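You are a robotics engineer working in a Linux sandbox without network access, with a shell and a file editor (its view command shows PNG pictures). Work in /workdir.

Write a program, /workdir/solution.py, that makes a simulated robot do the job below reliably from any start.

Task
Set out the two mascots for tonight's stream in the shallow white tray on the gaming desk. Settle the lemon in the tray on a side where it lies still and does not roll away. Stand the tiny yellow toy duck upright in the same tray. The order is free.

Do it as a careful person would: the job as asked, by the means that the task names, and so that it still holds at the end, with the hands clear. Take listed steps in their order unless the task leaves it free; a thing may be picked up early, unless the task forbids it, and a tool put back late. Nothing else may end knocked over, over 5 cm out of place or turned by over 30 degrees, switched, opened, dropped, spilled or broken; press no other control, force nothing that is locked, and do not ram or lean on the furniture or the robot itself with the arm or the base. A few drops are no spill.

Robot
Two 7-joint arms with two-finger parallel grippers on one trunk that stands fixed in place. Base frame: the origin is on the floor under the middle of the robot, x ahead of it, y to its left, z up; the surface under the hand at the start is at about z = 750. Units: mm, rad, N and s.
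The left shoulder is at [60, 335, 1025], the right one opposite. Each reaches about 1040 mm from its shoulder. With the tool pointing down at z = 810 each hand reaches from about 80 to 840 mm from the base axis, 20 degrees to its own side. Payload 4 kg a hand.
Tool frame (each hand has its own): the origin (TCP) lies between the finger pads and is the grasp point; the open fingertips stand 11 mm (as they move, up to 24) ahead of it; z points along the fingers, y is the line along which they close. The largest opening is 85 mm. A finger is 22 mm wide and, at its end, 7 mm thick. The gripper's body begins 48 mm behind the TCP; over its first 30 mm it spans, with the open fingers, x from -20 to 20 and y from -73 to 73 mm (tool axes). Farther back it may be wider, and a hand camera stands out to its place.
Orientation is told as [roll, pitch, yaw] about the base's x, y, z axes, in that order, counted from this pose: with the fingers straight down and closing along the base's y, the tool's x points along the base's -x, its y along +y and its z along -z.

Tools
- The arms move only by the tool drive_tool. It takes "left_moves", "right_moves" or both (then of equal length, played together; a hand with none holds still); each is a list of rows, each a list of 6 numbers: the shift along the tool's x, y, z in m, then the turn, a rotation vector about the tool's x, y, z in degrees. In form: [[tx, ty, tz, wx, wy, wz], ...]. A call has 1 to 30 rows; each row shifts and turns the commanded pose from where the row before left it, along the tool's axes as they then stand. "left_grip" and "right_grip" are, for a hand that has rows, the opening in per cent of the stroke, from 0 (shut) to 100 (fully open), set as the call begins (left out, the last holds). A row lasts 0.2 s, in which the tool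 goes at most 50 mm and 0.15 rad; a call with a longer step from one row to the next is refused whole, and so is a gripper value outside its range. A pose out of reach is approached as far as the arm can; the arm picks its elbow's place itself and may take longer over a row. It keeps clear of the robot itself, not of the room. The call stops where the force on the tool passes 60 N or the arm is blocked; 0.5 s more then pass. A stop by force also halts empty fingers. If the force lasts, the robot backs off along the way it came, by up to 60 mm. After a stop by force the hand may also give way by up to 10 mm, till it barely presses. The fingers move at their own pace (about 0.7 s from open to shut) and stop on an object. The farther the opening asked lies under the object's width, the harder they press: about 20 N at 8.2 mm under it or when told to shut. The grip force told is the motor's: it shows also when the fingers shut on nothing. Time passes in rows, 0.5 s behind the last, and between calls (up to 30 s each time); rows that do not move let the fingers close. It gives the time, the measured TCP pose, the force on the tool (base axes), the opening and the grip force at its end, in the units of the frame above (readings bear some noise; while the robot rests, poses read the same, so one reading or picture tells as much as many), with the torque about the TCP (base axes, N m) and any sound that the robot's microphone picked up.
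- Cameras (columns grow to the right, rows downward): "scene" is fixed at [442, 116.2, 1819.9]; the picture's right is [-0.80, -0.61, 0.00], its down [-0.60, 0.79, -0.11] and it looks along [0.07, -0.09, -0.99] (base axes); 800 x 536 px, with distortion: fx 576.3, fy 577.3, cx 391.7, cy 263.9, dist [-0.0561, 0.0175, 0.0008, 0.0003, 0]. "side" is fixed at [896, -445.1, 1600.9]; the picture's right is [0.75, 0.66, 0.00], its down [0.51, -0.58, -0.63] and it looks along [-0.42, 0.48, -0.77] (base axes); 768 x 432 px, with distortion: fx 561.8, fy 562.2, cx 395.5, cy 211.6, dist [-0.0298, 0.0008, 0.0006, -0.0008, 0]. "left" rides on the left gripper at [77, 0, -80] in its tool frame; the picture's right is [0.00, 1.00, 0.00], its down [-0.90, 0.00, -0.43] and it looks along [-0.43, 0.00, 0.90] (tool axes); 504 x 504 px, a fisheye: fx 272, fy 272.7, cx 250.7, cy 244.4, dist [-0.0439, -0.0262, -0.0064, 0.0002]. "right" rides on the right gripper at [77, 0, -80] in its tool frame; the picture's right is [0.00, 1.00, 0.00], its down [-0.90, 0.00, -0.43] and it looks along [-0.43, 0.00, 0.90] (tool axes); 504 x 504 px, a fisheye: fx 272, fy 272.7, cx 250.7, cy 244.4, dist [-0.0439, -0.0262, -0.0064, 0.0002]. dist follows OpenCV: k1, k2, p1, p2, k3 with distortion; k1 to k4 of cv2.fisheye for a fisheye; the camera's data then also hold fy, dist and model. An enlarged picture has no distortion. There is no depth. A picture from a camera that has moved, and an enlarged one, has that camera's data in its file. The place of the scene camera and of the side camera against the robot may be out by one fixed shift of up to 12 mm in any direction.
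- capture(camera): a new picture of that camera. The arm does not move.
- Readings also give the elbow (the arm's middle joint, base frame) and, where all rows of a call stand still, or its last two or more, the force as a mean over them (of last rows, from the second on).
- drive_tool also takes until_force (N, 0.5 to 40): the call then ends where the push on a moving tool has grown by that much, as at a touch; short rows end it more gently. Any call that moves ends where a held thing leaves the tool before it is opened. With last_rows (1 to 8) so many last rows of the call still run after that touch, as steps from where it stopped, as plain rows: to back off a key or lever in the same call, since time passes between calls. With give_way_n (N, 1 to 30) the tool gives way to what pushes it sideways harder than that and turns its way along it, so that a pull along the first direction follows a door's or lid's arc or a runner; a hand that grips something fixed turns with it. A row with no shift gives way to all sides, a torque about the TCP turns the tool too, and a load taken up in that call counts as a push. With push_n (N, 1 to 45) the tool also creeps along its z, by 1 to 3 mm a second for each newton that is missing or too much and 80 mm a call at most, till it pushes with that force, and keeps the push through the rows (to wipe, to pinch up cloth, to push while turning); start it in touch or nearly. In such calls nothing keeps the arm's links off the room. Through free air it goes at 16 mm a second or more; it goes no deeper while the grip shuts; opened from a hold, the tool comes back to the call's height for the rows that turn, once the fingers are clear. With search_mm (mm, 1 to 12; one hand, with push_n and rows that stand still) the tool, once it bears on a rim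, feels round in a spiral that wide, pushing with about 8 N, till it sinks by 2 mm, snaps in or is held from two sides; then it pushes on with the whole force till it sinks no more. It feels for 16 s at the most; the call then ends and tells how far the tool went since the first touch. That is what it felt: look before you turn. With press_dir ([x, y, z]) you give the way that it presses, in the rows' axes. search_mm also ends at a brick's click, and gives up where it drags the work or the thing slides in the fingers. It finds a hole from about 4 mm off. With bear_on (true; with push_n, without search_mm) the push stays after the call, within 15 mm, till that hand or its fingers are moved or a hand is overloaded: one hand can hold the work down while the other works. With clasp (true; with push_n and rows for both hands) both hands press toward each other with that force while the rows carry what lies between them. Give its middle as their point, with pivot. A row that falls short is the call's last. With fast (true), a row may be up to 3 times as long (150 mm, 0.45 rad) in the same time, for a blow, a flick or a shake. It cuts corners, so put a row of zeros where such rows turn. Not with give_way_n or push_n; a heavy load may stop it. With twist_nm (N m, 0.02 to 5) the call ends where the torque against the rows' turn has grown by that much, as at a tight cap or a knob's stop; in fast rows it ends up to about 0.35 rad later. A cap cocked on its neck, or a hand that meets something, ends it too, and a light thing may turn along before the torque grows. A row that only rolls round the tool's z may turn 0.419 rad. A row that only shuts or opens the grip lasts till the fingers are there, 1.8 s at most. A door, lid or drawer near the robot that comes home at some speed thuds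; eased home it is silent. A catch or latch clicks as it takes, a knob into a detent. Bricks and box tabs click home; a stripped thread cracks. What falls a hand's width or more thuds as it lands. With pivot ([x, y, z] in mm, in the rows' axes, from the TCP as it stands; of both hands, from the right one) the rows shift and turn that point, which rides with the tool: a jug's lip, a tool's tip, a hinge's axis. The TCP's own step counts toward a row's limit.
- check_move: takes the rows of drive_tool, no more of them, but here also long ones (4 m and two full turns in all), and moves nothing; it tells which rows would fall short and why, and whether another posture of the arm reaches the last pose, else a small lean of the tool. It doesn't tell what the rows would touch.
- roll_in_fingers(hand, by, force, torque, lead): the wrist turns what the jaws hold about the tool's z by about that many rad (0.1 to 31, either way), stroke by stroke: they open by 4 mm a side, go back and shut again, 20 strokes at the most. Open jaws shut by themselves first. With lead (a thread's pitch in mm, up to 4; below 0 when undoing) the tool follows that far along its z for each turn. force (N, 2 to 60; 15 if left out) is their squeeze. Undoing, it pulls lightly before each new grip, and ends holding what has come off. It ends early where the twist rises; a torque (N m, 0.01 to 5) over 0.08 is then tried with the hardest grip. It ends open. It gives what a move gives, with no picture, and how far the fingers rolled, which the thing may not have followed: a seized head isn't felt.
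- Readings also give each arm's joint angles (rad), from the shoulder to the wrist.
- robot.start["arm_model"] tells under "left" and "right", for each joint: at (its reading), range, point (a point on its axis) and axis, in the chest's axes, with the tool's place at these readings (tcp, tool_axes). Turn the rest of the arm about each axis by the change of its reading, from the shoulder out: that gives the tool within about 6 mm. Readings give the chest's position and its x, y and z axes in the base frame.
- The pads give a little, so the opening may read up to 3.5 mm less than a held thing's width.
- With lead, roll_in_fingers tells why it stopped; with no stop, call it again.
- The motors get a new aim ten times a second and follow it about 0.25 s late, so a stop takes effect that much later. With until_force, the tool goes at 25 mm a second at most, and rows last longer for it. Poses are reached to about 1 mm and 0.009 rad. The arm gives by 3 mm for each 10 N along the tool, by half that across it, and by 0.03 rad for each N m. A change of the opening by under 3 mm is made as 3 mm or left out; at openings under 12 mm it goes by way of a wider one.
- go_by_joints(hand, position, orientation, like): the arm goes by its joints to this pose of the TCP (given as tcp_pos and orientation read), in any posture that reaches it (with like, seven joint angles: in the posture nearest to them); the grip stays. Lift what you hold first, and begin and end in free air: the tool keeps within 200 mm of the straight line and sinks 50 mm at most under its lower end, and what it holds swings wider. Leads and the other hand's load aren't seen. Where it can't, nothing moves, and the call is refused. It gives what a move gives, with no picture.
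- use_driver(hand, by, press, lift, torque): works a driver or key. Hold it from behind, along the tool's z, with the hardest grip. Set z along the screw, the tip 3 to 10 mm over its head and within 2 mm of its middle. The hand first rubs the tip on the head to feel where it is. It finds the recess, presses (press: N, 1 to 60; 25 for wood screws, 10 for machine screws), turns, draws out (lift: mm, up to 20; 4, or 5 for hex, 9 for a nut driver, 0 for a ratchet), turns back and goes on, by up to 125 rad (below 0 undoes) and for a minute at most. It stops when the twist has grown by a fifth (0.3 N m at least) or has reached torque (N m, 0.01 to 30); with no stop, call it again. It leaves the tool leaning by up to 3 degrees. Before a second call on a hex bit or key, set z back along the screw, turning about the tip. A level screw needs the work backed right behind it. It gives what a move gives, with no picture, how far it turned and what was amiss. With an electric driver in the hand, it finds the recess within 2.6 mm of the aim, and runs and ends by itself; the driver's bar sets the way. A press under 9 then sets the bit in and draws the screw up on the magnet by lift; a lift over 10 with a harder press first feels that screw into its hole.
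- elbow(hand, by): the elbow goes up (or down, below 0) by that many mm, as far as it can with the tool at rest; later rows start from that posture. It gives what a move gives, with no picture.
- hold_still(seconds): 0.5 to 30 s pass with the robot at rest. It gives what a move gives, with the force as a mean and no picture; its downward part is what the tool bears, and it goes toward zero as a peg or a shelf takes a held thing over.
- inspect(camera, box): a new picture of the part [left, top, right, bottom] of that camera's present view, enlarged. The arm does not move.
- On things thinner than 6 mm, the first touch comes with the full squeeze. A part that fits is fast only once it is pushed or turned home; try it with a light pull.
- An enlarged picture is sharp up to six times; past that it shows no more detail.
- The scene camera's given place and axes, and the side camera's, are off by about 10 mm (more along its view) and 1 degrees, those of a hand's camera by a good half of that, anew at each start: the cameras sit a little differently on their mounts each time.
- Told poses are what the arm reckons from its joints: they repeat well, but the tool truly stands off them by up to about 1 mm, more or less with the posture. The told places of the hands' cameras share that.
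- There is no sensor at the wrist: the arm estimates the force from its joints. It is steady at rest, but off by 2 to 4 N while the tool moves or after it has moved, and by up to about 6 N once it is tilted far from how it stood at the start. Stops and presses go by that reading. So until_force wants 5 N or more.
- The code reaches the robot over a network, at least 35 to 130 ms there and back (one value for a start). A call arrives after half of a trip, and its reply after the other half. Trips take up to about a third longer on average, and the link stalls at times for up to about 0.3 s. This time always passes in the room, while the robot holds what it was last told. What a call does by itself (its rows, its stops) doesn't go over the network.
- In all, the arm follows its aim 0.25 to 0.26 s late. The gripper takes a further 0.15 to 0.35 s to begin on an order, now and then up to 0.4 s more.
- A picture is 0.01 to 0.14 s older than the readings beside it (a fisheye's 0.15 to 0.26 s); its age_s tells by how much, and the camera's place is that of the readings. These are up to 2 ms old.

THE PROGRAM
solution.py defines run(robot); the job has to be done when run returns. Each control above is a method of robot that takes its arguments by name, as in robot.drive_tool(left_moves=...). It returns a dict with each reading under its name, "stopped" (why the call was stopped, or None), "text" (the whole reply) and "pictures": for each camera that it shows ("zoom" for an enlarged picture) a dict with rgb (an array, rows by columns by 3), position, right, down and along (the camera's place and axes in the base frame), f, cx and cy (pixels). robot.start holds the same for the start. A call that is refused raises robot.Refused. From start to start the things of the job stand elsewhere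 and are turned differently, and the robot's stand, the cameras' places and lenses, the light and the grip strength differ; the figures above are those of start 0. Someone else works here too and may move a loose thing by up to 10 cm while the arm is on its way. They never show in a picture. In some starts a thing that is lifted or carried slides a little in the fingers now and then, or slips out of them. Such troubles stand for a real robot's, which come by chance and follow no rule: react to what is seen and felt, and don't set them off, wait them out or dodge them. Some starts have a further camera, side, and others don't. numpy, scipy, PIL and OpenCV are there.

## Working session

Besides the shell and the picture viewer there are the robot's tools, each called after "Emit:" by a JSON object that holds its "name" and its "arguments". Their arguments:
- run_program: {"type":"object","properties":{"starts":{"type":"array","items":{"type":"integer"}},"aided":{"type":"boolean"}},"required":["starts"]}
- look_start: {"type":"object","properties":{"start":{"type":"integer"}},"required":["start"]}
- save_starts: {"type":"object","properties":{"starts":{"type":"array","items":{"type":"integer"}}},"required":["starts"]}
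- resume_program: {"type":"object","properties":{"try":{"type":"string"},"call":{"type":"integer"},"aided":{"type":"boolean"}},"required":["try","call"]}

Start 0 reads:
time_s: 0.0
left_tcp_pos: [522.3, 149.7, 1024.6]
left_orientation: [0.0, 0.0, 0.0]
left_contact_force: [0.0, 0.0, 0.0]
left_moment: [0.0, 0.0, 0.0]
left_width: 85.3
left_grip_force: 0.0
left_joint angles: [0.028, 0.534, -0.588, 1.302, 0.29, 1.389, 2.539]
left_elbow: [270.9, 330.0, 1389.0]
right_tcp_pos: [485.0, -243.9, 1042.9]
right_orientation: [-0.002, 0.0, -0.002]
right_contact_force: [0.0, 0.0, 0.0]
right_moment: [0.0, 0.0, 0.0]
right_width: 85.3
right_grip_force: 0.0
right_joint angles: [-0.483, 0.522, -1.107, 1.473, 0.468, 1.435, 2.508]
right_elbow: [237.1, -433.0, 1392.1]
chest position: [-0.1, -0.1, 1024.9]
chest axes: [[1.0, -0.0002, 0.0], [0.0002, 1.0, 0.0], [0.0, 0.0, 1.0]]
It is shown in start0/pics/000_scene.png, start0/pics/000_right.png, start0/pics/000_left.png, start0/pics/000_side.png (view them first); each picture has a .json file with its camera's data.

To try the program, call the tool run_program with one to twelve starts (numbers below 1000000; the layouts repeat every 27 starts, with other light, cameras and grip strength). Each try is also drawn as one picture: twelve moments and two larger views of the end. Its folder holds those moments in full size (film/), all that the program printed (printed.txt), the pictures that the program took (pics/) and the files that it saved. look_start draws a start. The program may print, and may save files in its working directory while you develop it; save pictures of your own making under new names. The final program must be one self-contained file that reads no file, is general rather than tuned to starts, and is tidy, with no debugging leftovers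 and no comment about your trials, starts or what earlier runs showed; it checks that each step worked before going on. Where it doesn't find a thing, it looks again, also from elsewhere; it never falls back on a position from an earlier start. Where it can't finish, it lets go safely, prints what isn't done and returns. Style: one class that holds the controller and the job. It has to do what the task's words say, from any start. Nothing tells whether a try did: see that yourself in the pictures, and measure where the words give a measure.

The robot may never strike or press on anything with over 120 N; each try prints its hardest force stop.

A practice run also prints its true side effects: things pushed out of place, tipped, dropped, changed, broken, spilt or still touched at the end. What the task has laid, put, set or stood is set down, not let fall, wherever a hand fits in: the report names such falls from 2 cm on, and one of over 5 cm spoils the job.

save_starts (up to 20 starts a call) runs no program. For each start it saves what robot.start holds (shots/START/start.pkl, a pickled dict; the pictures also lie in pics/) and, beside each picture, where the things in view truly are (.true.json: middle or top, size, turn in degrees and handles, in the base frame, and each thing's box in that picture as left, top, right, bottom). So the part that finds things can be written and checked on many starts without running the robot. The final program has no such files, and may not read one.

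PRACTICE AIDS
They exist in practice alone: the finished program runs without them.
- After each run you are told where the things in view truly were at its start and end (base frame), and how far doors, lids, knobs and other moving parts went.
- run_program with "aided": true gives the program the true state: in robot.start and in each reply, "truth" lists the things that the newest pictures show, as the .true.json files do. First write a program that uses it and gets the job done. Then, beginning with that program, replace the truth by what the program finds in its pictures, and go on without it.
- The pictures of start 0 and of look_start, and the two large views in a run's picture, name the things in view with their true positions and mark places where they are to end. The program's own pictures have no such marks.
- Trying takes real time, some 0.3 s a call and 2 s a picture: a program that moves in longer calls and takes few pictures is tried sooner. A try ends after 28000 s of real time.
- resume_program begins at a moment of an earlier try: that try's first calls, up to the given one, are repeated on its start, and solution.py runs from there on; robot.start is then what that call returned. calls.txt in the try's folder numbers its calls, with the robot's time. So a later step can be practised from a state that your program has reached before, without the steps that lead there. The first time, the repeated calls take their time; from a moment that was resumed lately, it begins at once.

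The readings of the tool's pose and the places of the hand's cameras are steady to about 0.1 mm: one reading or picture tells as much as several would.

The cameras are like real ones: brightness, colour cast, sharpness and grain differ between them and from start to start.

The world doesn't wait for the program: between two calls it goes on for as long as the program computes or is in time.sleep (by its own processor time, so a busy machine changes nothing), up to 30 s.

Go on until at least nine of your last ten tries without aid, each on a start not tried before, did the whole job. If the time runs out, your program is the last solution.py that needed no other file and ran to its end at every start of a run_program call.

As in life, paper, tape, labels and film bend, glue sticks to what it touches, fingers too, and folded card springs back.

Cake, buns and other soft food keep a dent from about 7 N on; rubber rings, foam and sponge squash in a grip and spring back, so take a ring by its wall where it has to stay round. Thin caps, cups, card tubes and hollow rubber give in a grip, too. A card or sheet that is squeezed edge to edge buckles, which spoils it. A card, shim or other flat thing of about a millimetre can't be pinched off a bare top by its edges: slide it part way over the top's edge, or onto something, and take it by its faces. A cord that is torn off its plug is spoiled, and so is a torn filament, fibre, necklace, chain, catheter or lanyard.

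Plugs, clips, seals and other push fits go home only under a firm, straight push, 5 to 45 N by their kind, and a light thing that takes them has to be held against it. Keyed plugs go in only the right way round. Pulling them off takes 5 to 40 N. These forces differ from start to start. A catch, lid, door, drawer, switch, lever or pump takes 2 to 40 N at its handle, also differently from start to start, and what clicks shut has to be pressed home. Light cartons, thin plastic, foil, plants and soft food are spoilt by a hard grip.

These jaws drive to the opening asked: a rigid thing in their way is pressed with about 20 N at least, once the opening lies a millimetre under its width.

```bash
cd /workdir; ls -laR . | head -50; cat start0/pics/*.json; nproc; free -g; python3 -c "import cv2, scipy, numpy, sys; print(cv2.__version__, scipy.__version__, numpy.__version__, sys.version)"; pip list 2>/dev/null
```

```text
.:
total 16
drwxr-xr-x  4 agent agent 4096 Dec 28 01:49 .
drwxr-xr-x 22 root  root  4096 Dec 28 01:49 ..
drwxr-xr-x  2 agent agent 4096 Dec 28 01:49 pics
drwxr-xr-x  3 agent agent 4096 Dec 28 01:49 start0

./pics:
total 8
drwxr-xr-x 2 agent agent 4096 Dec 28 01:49 .
drwxr-xr-x 4 agent agent 4096 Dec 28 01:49 ..

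./start0:
total 12
drwxr-xr-x 3 agent agent 4096 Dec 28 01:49 .
drwxr-xr-x 4 agent agent 4096 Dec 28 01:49 ..
drwxr-xr-x 2 agent agent 4096 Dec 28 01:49 pics

./start0/pics:
total 2144
drwxr-xr-x 2 agent agent   4096 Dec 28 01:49 .
drwxr-xr-x 3 agent agent   4096 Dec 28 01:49 ..
-rw-r--r-- 1 agent agent    273 Jan  1  1970 000_left.json
-rw-r--r-- 1 agent agent 408473 Jan  1  1970 000_left.png
-rw-r--r-- 1 agent agent    269 Jan  1  1970 000_right.json
-rw-r--r-- 1 agent agent 400254 Jan  1  1970 000_right.png
-rw-r--r-- 1 agent agent    274 Jan  1  1970 000_scene.json
-rw-r--r-- 1 agent agent 794942 Jan  1  1970 000_scene.png
-rw-r--r-- 1 agent agent    274 Jan  1  1970 000_side.json
-rw-r--r-- 1 agent agent 560171 Jan  1  1970 000_side.png
{"position": [445.0, 148.8, 1105.7], "right": [-0.0002, 1.0, -0.0008], "down": [0.9031, 0.0006, 0.4294], "along": [0.4294, -0.0007, -0.9031], "f": 272.0, "cx": 250.7, "cy": 244.4, "fy": 272.7, "dist": [-0.0439, -0.0262, -0.0064, 0.0002], "model": "fisheye", "age_s": 0.154}{"position": [407.1, -242.6, 1122.6], "right": [0.0007, 1.0, -0.0016], "down": [0.9029, 0.0001, 0.43], "along": [0.43, -0.0018, -0.9029], "f": 272.0, "cx": 250.7, "cy": 244.4, "fy": 272.7, "dist": [-0.0439, -0.0262, -0.0064, 0.0002], "model": "fisheye", "age_s": 0.235}{"position": [442.0, 116.2, 1819.9], "right": [-0.7952, -0.6064, 0.0], "down": [-0.6025, 0.7901, -0.113], "along": [0.0685, -0.0898, -0.9936], "f": 576.3, "cx": 391.7, "cy": 263.9, "fy": 577.3, "dist": [-0.0561, 0.0175, 0.0008, 0.0003, 0], "model": "radial", "age_s": 0.122}{"position": [896.0, -445.1, 1600.9], "right": [0.7503, 0.661, 0.0], "down": [0.5113, -0.5804, -0.6338], "along": [-0.4189, 0.4755, -0.7735], "f": 561.8, "cx": 395.5, "cy": 211.6, "fy": 562.2, "dist": [-0.0298, 0.0008, 0.0006, -0.0008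, 0], "model": "radial", "age_s": 0.083}2
               total        used        free      shared  buff/cache   available
Mem:               3           0           3           0           0           3
Swap:              0           0           0
4.12.0 1.16.1 2.3.5 3.13.15 (main, Aug  5 2026, 12:25:43) [GCC 15.3.0]
```

View /workdir/start0/pics/000_scene.png

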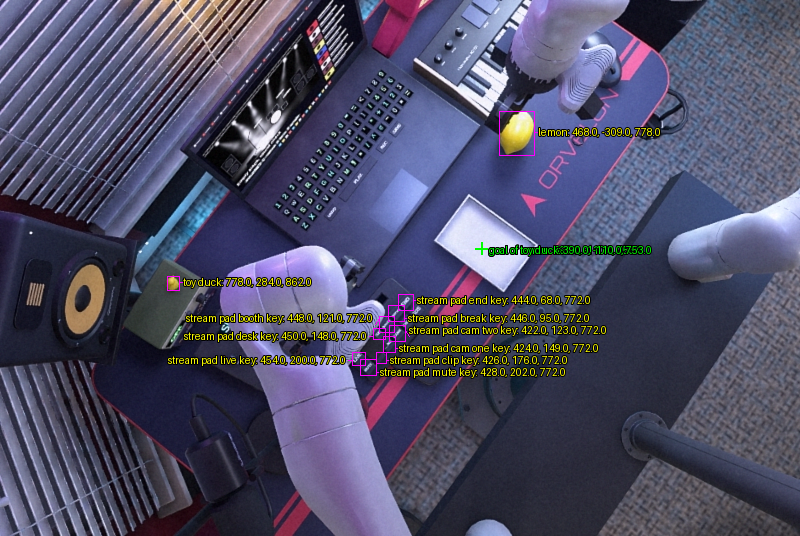

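View /workdir/start0/pics/000_right.png

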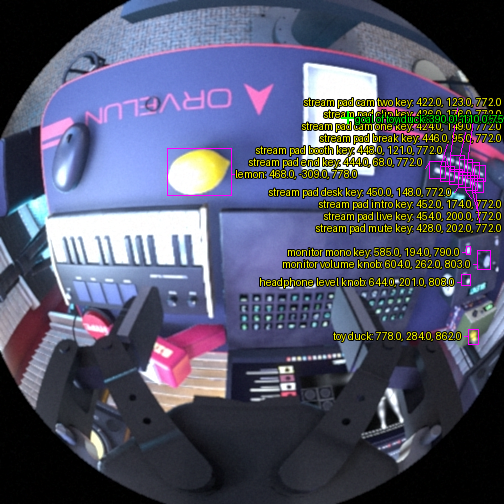

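View /workdir/start0/pics/000_left.png

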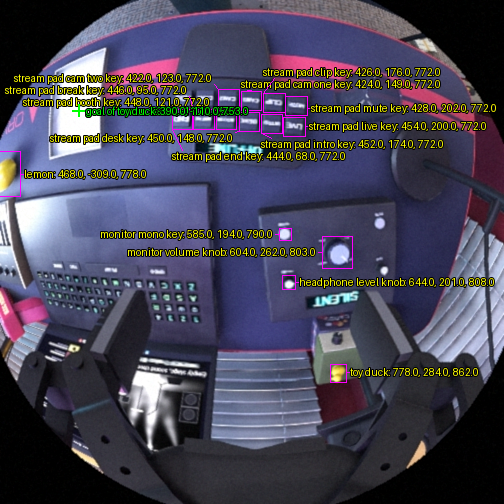

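View /workdir/start0/pics/000_side.png

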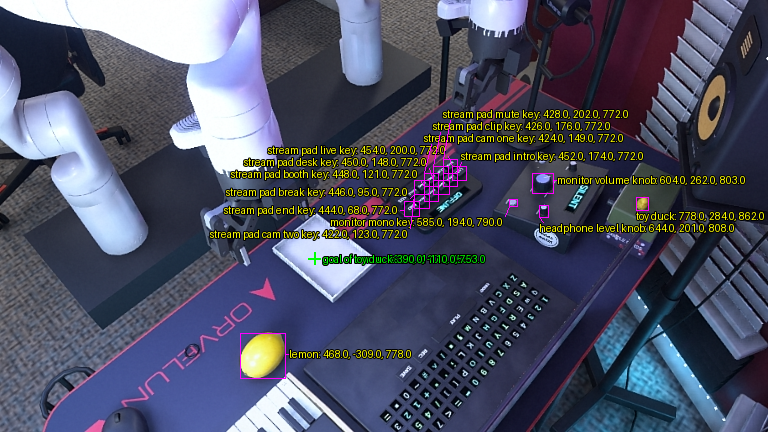

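Emit:
{"name": "save_starts", "arguments": {"starts": [0,1,2,3,4,5,6,7,8,9,10,11,12,13,14,15,16,17,18,19]}}

```text
shots/0: start.pkl, pics/000_scene.true.json, pics/000_right.true.json, pics/000_left.true.json, pics/000_side.true.json
shots/1: start.pkl, pics/000_scene.true.json, pics/000_right.true.json, pics/000_left.true.json, pics/000_side.true.json
shots/2: start.pkl, pics/000_scene.true.json, pics/000_right.true.json, pics/000_left.true.json, pics/000_side.true.json
shots/3: start.pkl, pics/000_scene.true.json, pics/000_right.true.json, pics/000_left.true.json, pics/000_side.true.json
shots/4: start.pkl, pics/000_scene.true.json, pics/000_right.true.json, pics/000_left.true.json, pics/000_side.true.json
shots/5: start.pkl, pics/000_scene.true.json, pics/000_right.true.json, pics/000_left.true.json, pics/000_side.true.json
shots/6: start.pkl, pics/000_scene.true.json, pics/000_right.true.json, pics/000_left.true.json, pics/000_side.true.json
shots/7: start.pkl, pics/000_scene.true.json, pics/000_right.true.json, pics/000_left.true.json, pics/000_side.true.json
shots/8: start.pkl, pics/000_scene.true.json, pics/000_right.true.json, pics/000_left.true.json, pics/000_side.true.json
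shots/9: start.pkl, pics/000_scene.true.json, pics/000_right.true.json, pics/000_left.true.json, pics/000_side.true.json
shots/10: start.pkl, pics/000_scene.true.json, pics/000_right.true.json, pics/000_left.true.json, pics/000_side.true.json
shots/11: start.pkl, pics/000_scene.true.json, pics/000_right.true.json, pics/000_left.true.json, pics/000_side.true.json
shots/12: start.pkl, pics/000_scene.true.json, pics/000_right.true.json, pics/000_left.true.json, pics/000_side.true.json
shots/13: start.pkl, pics/000_scene.true.json, pics/000_right.true.json, pics/000_left.true.json, pics/000_side.true.json
shots/14: start.pkl, pics/000_scene.true.json, pics/000_right.true.json, pics/000_left.true.json, pics/000_side.true.json
shots/15: start.pkl, pics/000_scene.true.json, pics/000_right.true.json, pics/000_left.true.json, pics/000_side.true.json
shots/16: start.pkl, pics/000_scene.true.json, pics/000_right.true.json, pics/000_left.true.json, pics/000_side.true.json
shots/17: start.pkl, pics/000_scene.true.json, pics/000_right.true.json, pics/000_left.true.json, pics/000_side.true.json
shots/18: start.pkl, pics/000_scene.true.json, pics/000_right.true.json, pics/000_left.true.json, pics/000_side.true.json
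shots/19: start.pkl, pics/000_scene.true.json, pics/000_right.true.json, pics/000_left.true.json, pics/000_side.true.json
```

```bash
cd /workdir; ls shots/0 shots/0/pics; cat shots/0/pics/000_scene.true.json; echo; python3 -c "
import pickle
s=pickle.load(open('shots/0/start.pkl','rb'))
for k,v in s.items():
    if k=='pictures':
        for c,p in v.items(): print(c,{a:(b if a!='rgb' else b.shape) for a,b in p.items()})
    else: print(k,v)
"
```

```text
shots/0:
pics
start.pkl

shots/0/pics:
000_left.json
000_left.png
000_left.true.json
000_right.json
000_right.png
000_right.true.json
000_scene.json
000_scene.png
000_scene.true.json
000_side.json
000_side.png
000_side.true.json
{"time_s": 0.0, "things": [{"name": "lemon", "centre": [468.0, -309.0, 778.0], "size": [85.0, 58.0, 56.0], "yaw": -76.0, "tilt": 0, "foot_top_z": [750.0, 806.0], "box": [499, 111, 534, 155]}, {"name": "badge blanks tray", "top": [390.0, -110.0, 753.0], "size": [100.0, 150.0], "yaw": -90.0}, {"name": "toy duck", "centre": [778.0, 284.0, 862.0], "size": [18.0, 26.0, 26.0], "yaw": 16.0, "tilt": 0, "foot_top_z": [849.0, 875.0], "box": [167, 276, 179, 290]}, {"name": "monitor mono key", "centre": [585.0, 194.0, 790.0], "handles": [[585.0, 194.0, 792.0]], "moves": "slides", "axis": [0.19, 0.03, -0.98], "now": -0.0, "shut_open": [0.0, 3.0]}, {"name": "headphone level knob", "centre": [644.0, 201.0, 808.0], "handles": [[644.0, 201.0, 809.0]], "moves": "turns", "axis": [0.19, 0.03, -0.98], "pivot": [646.0, 201.0, 799.0], "now": 40.0, "shut_open": [0.0, 270.0]}, {"name": "monitor volume knob", "centre": [604.0, 262.0, 803.0], "handles": [[603.0, 262.0, 805.0]], "moves": "turns", "axis": [0.19, 0.03, -0.98], "pivot": [606.0, 262.0, 793.0], "now": 90.0, "shut_open": [0.0, 270.0]}, {"name": "stream pad desk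 key", "centre": [450.0, 148.0, 772.0], "handles": [[450.0, 148.0, 777.0]], "moves": "slides", "axis": [0.0, 0.0, -1.0], "now": -0.0, "shut_open": [0.0, 3.0], "box": [373, 328, 385, 339]}, {"name": "stream pad intro key", "centre": [452.0, 174.0, 772.0], "handles": [[452.0, 174.0, 777.0]], "moves": "slides", "axis": [0.0, 0.0, -1.0], "now": -0.0, "shut_open": [0.0, 3.0]}, {"name": "stream pad booth key", "centre": [448.0, 121.0, 772.0], "handles": [[448.0, 121.0, 777.0]], "moves": "slides", "axis": [0.0, 0.0, -1.0], "now": -0.0, "shut_open": [0.0, 3.0], "box": [379, 316, 394, 332]}, {"name": "stream pad live key", "centre": [454.0, 200.0, 772.0], "handles": [[454.0, 200.0, 777.0]], "moves": "slides", "axis": [0.0, 0.0, -1.0], "now": -0.0, "shut_open": [0.0, 3.0], "box": [352, 352, 365, 365]}, {"name": "stream pad break key", "centre": [446.0, 95.0, 772.0], "handles": [[446.0, 95.0, 777.0]], "moves": "slides", "axis": [0.0, 0.0, -1.0], "now": -0.0, "shut_open": [0.0, 3.0], "box": [388, 305, 404, 321]}, {"name": "stream pad cam one key", "centre": [424.0, 149.0, 772.0], "handles": [[424.0, 149.0, 777.0]], "moves": "slides", "axis": [0.0, 0.0, -1.0], "now": -0.0, "shut_open": [0.0, 3.0], "box": [383, 336, 395, 352]}, {"name": "stream pad clip key", "centre": [426.0, 176.0, 772.0], "handles": [[426.0, 176.0, 777.0]], "moves": "slides", "axis": [0.0, 0.0, -1.0], "now": -0.0, "shut_open": [0.0, 3.0], "box": [376, 352, 386, 363]}, {"name": "stream pad cam two key", "centre": [422.0, 123.0, 772.0], "handles": [[422.0, 123.0, 777.0]], "moves": "slides", "axis": [0.0, 0.0, -1.0], "now": -0.0, "shut_open": [0.0, 3.0], "box": [389, 325, 405, 341]}, {"name": "stream pad mute key", "centre": [428.0, 202.0, 772.0], "handles": [[428.0, 202.0, 777.0]], "moves": "slides", "axis": [0.0, 0.0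, -1.0], "now": -0.0, "shut_open": [0.0, 3.0], "box": [360, 359, 376, 375]}, {"name": "stream pad end key", "centre": [444.0, 68.0, 772.0], "handles": [[444.0, 68.0, 777.0]], "moves": "slides", "axis": [0.0, 0.0, -1.0], "now": -0.0, "shut_open": [0.0, 3.0], "box": [398, 294, 413, 310]}]}
stopped None
text time_s: 0.0
left_tcp_pos: [522.3, 149.7, 1024.6]
left_orientation: [0.0, 0.0, 0.0]
left_contact_force: [0.0, 0.0, 0.0]
left_moment: [0.0, 0.0, 0.0]
left_width: 85.3
left_grip_force: 0.0
left_joint angles: [0.028, 0.534, -0.588, 1.302, 0.29, 1.389, 2.539]
left_elbow: [270.9, 330.0, 1389.0]
right_tcp_pos: [485.0, -243.9, 1042.9]
right_orientation: [-0.002, 0.0, -0.002]
right_contact_force: [0.0, 0.0, 0.0]
right_moment: [0.0, 0.0, 0.0]
right_width: 85.3
right_grip_force: 0.0
right_joint angles: [-0.483, 0.522, -1.107, 1.473, 0.468, 1.435, 2.508]
right_elbow: [237.1, -433.0, 1392.1]
chest position: [-0.1, -0.1, 1024.9]
chest axes: [[1.0, -0.0002, 0.0], [0.0002, 1.0, 0.0], [0.0, 0.0, 1.0]]
time_s 0.0
left_tcp_pos [522.3, 149.7, 1024.6]
left_orientation [0.0, 0.0, 0.0]
left_contact_force [0.0, 0.0, 0.0]
left_moment [0.0, 0.0, 0.0]
left_width 85.3
left_grip_force 0.0
left_joint angles [0.028, 0.534, -0.588, 1.302, 0.29, 1.389, 2.539]
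left_elbow [270.9, 330.0, 1389.0]
right_tcp_pos [485.0, -243.9, 1042.9]
right_orientation [-0.002, 0.0, -0.002]
right_contact_force [0.0, 0.0, 0.0]
right_moment [0.0, 0.0, 0.0]
right_width 85.3
right_grip_force 0.0
right_joint angles [-0.483, 0.522, -1.107, 1.473, 0.468, 1.435, 2.508]
right_elbow [237.1, -433.0, 1392.1]
chest position [-0.1, -0.1, 1024.9]
chest axes [[1.0, -0.0002, 0.0], [0.0002, 1.0, 0.0], [0.0, 0.0, 1.0]]
scene {'position': array([ 442. ,  116.2, 1819.9]), 'right': array([-0.7952, -0.6064,  0.    ]), 'down': array([-0.6025,  0.7901, -0.113 ]), 'along': array([ 0.0685, -0.0898, -0.9936]), 'f': 576.3, 'cx': 391.7, 'cy': 263.9, 'fy': 577.3, 'dist': array([-0.0561,  0.0175,  0.0008,  0.0003,  0.    ]), 'model': 'radial', 'age_s': 0.122, 'rgb': (536, 800, 3)}
right {'position': array([ 407.1, -242.6, 1122.6]), 'right': array([ 7.0e-04,  1.0e+00, -1.6e-03]), 'down': array([9.029e-01, 1.000e-04, 4.300e-01]), 'along': array([ 0.43  , -0.0018, -0.9029]), 'f': 272.0, 'cx': 250.7, 'cy': 244.4, 'fy': 272.7, 'dist': array([-0.0439, -0.0262, -0.0064,  0.0002]), 'model': 'fisheye', 'age_s': 0.235, 'rgb': (504, 504, 3)}
left {'position': array([ 445. ,  148.8, 1105.7]), 'right': array([-2.e-04,  1.e+00, -8.e-04]), 'down': array([9.031e-01, 6.000e-04, 4.294e-01]), 'along': array([ 4.294e-01, -7.000e-04, -9.031e-01]), 'f': 272.0, 'cx': 250.7, 'cy': 244.4, 'fy': 272.7, 'dist': array([-0.0439, -0.0262, -0.0064,  0.0002]), 'model': 'fisheye', 'age_s': 0.154, 'rgb': (504, 504, 3)}
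side {'position': array([ 896. , -445.1, 1600.9]), 'right': array([0.7503, 0.661 , 0.    ]), 'down': array([ 0.5113, -0.5804, -0.6338]), 'along': array([-0.4189,  0.4755, -0.7735]), 'f': 561.8, 'cx': 395.5, 'cy': 211.6, 'fy': 562.2, 'dist': array([-0.0298,  0.0008,  0.0006, -0.0008,  0.    ]), 'model': 'radial', 'age_s': 0.083, 'rgb': (432, 768, 3)}
arm_model {'left': {'at': [0.02827, 0.53355, -0.58748, 1.30271, 0.29025, 1.38981, 2.53893], 'range': [[-3.05433, 3.05433], [-2.19911, 2.19911], [-3.05433, 3.05433], [0.03491, 2.53073], [-3.05433, 3.05433], [-2.04204, 2.04204], [-3.05433, 3.05433]], 'point': [[60.0, 330.0, -128.4], [60.2, 335.4, 0.0], [167.3, 338.7, 181.1], [271.1, 330.5, 364.1], [436.8, 209.0, 328.3], [522.5, 149.8, 309.2], [522.4, 149.6, 141.8]], 'axis': [[0.0, 0.0, -1.0], [0.0283, 0.9996, 0.0], [0.5084, -0.0144, 0.861], [0.5005, 0.8185, -0.2819], [0.8103, -0.5576, -0.1802], [0.5668, 0.8239, -0.0003], [-0.0003, -0.0002, -1.0]], 'slides': [False, False, False, False, False, False, False], 'tcp': [522.3, 149.6, -0.3], 'tool_axes': [[-1.0, 0.0, 0.0003], [0.0, 1.0, -0.0002], [-0.0003, -0.0002, -1.0]]}, 'right': {'at': [-0.48276, 0.52168, -1.10706, 1.47236, 0.46775, 1.43379, 2.50717], 'range': [[-3.05433, 3.05433], [-2.19911, 2.19911], [-3.05433, 3.05433], [0.03491, 2.53073], [-3.05433, 3.05433], [-2.04204, 2.04204], [-3.05433, 3.05433]], 'point': [[60.0, -330.0, -128.4], [57.5, -334.8, 0.0], [147.4, -389.1, 182.4], [237.2, -432.9, 367.6], [400.5, -305.9, 342.0], [485.0, -243.6, 327.5], [485.0, -243.6, 160.1]], 'axis': [[0.0, 0.0, 1.0], [0.4643, 0.8857, 0.0], [-0.4413, 0.2314, -0.867], [-0.4791, 0.7562, 0.4457], [-0.7984, -0.5864, 0.1366], [-0.5921, 0.8059, -0.0011], [-0.0005, 0.0009, 1.0]], 'slides': [False, False, False, False, False, False, False], 'tcp': [485.1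, -243.8, 18.0], 'tool_axes': [[-1.0, 0.0008, -0.0005], [0.0008, 1.0, -0.0009], [0.0005, -0.0009, -1.0]]}}
```

Emit:
{"name": "save_starts", "arguments": {"starts": [20,21,22,23,24,25,26,27,28,29,30,31,32,33,34,35,36,37,38,39]}}

```text
shots/20: start.pkl, pics/000_scene.true.json, pics/000_right.true.json, pics/000_left.true.json, pics/000_side.true.json
shots/21: start.pkl, pics/000_scene.true.json, pics/000_right.true.json, pics/000_left.true.json, pics/000_side.true.json
shots/22: start.pkl, pics/000_scene.true.json, pics/000_right.true.json, pics/000_left.true.json, pics/000_side.true.json
shots/23: start.pkl, pics/000_scene.true.json, pics/000_right.true.json, pics/000_left.true.json, pics/000_side.true.json
shots/24: start.pkl, pics/000_scene.true.json, pics/000_right.true.json, pics/000_left.true.json, pics/000_side.true.json
shots/25: start.pkl, pics/000_scene.true.json, pics/000_right.true.json, pics/000_left.true.json, pics/000_side.true.json
shots/26: start.pkl, pics/000_scene.true.json, pics/000_right.true.json, pics/000_left.true.json, pics/000_side.true.json
shots/27: start.pkl, pics/000_scene.true.json, pics/000_right.true.json, pics/000_left.true.json, pics/000_side.true.json
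shots/28: start.pkl, pics/000_scene.true.json, pics/000_right.true.json, pics/000_left.true.json, pics/000_side.true.json
shots/29: start.pkl, pics/000_scene.true.json, pics/000_right.true.json, pics/000_left.true.json, pics/000_side.true.json
shots/30: start.pkl, pics/000_scene.true.json, pics/000_right.true.json, pics/000_left.true.json, pics/000_side.true.json
shots/31: start.pkl, pics/000_scene.true.json, pics/000_right.true.json, pics/000_left.true.json, pics/000_side.true.json
shots/32: start.pkl, pics/000_scene.true.json, pics/000_right.true.json, pics/000_left.true.json, pics/000_side.true.json
shots/33: start.pkl, pics/000_scene.true.json, pics/000_right.true.json, pics/000_left.true.json, pics/000_side.true.json
shots/34: start.pkl, pics/000_scene.true.json, pics/000_right.true.json, pics/000_left.true.json, pics/000_side.true.json
shots/35: start.pkl, pics/000_scene.true.json, pics/000_right.true.json, pics/000_left.true.json, pics/000_side.true.json
shots/36: start.pkl, pics/000_scene.true.json, pics/000_right.true.json, pics/000_left.true.json, pics/000_side.true.json
shots/37: start.pkl, pics/000_scene.true.json, pics/000_right.true.json, pics/000_left.true.json, pics/000_side.true.json
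shots/38: start.pkl, pics/000_scene.true.json, pics/000_right.true.json, pics/000_left.true.json, pics/000_side.true.json
shots/39: start.pkl, pics/000_scene.true.json, pics/000_right.true.json, pics/000_left.true.json, pics/000_side.true.json
```

```bash
cd /workdir; cat > summ.py <<'E'
import pickle, json, glob, os, numpy as np
for n in sorted(int(d) for d in os.listdir('shots')):
    s=pickle.load(open(f'shots/{n}/start.pkl','rb'))
    T={}
    vis={}
    for f in glob.glob(f'shots/{n}/pics/*.true.json'):
        cam=f.split('_')[-1].split('.')[0]
        for t in json.load(open(f))['things']:
            T[t['name']]=t
            if 'box' in t: vis.setdefault(t['name'],[]).append(cam[:2])
    L=T.get('lemon',{});D=T.get('toy duck',{});R=[t for k,t in T.items() if 'tray' in k][0]
    print(n,'side' in s['pictures'],'L',L.get('centre'),L.get('size'),L.get('yaw'),L.get('tilt'),vis.get('lemon'),'| D',D.get('centre'),D.get('size'),D.get('yaw'),D.get('tilt'),D.get('foot_top_z'),vis.get('toy duck'),'| T',R['top'],R['size'],R['yaw'])
    print('    ',s['left_tcp_pos'],s['right_tcp_pos'],s['chest position'],s['pictures']['scene']['position'],s['pictures']['scene']['rgb'].shape, s['pictures']['left']['rgb'].shape)
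E
python3 summ.py
```

```text
0 True L [468.0, -309.0, 778.0] [85.0, 58.0, 56.0] -76.0 0 ['si', 'sc', 'ri', 'le'] | D [778.0, 284.0, 862.0] [18.0, 26.0, 26.0] 16.0 0 [849.0, 875.0] ['si', 'sc', 'ri', 'le'] | T [390.0, -110.0, 753.0] [100.0, 150.0] -90.0
     [522.3, 149.7, 1024.6] [485.0, -243.9, 1042.9] [-0.1, -0.1, 1024.9] [ 442.   116.2 1819.9] (536, 800, 3) (504, 504, 3)
1 True L [447.0, -328.0, 778.0] [85.0, 58.0, 56.0] 65.0 0 ['si', 'sc', 'ri', 'le'] | D [771.0, 346.0, 862.0] [18.0, 26.0, 26.0] -34.0 0 [849.0, 875.0] ['si', 'sc', 'ri'] | T [390.0, -110.0, 753.0] [100.0, 150.0] -90.0
     [446.1, 111.4, 1060.6] [487.9, -239.3, 1039.1] [-0.0, -0.1, 1024.9] [ 217.4   15.7 1825.8] (536, 800, 3) (504, 504, 3)
2 True L [405.0, -450.0, 778.0] [85.0, 58.0, 56.0] 145.0 0 ['si', 'sc', 'ri', 'le'] | D [743.0, 256.0, 862.0] [18.0, 26.0, 26.0] 72.0 0 [849.0, 875.0] ['si', 'sc', 'ri', 'le'] | T [340.0, -160.0, 753.0] [100.0, 150.0] -90.0
     [449.5, 92.8, 1094.6] [416.2, -349.5, 1082.2] [0.2, 0.1, 1024.8] [ 363.3   69.5 1842.4] (536, 800, 3) (504, 504, 3)
3 True L [312.0, -234.0, 778.0] [85.0, 58.0, 56.0] -66.0 0 ['si', 'sc', 'ri', 'le'] | D [701.0, 316.0, 862.0] [18.0, 26.0, 26.0] 170.0 0 [849.0, 875.0] ['si', 'sc', 'ri', 'le'] | T [340.0, -110.0, 753.0] [100.0, 150.0] -90.0
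     [416.2, 196.5, 1097.8] [504.7, -201.8, 1042.2] [-0.1, 0.1, 1024.9] [ 334.3  319.9 1768.1] (536, 800, 3) (504, 504, 3)Traceback (most recent call last):
  File "/workdir/summ.py", line 12, in <module>
    print(n,'side' in s['pictures'],'L',L.get('centre'),L.get('size'),L.get('yaw'),L.get('tilt'),vis.get('lemon'),'| D',D.get('centre'),D.get('size'),D.get('yaw'),D.get('tilt'),D.get('foot_top_z'),vis.get('toy duck'),'| T',R['top'],R['size'],R['yaw'])
                                                                                                                                                                                                                               ~^^^^^^^
KeyError: 'top'
```

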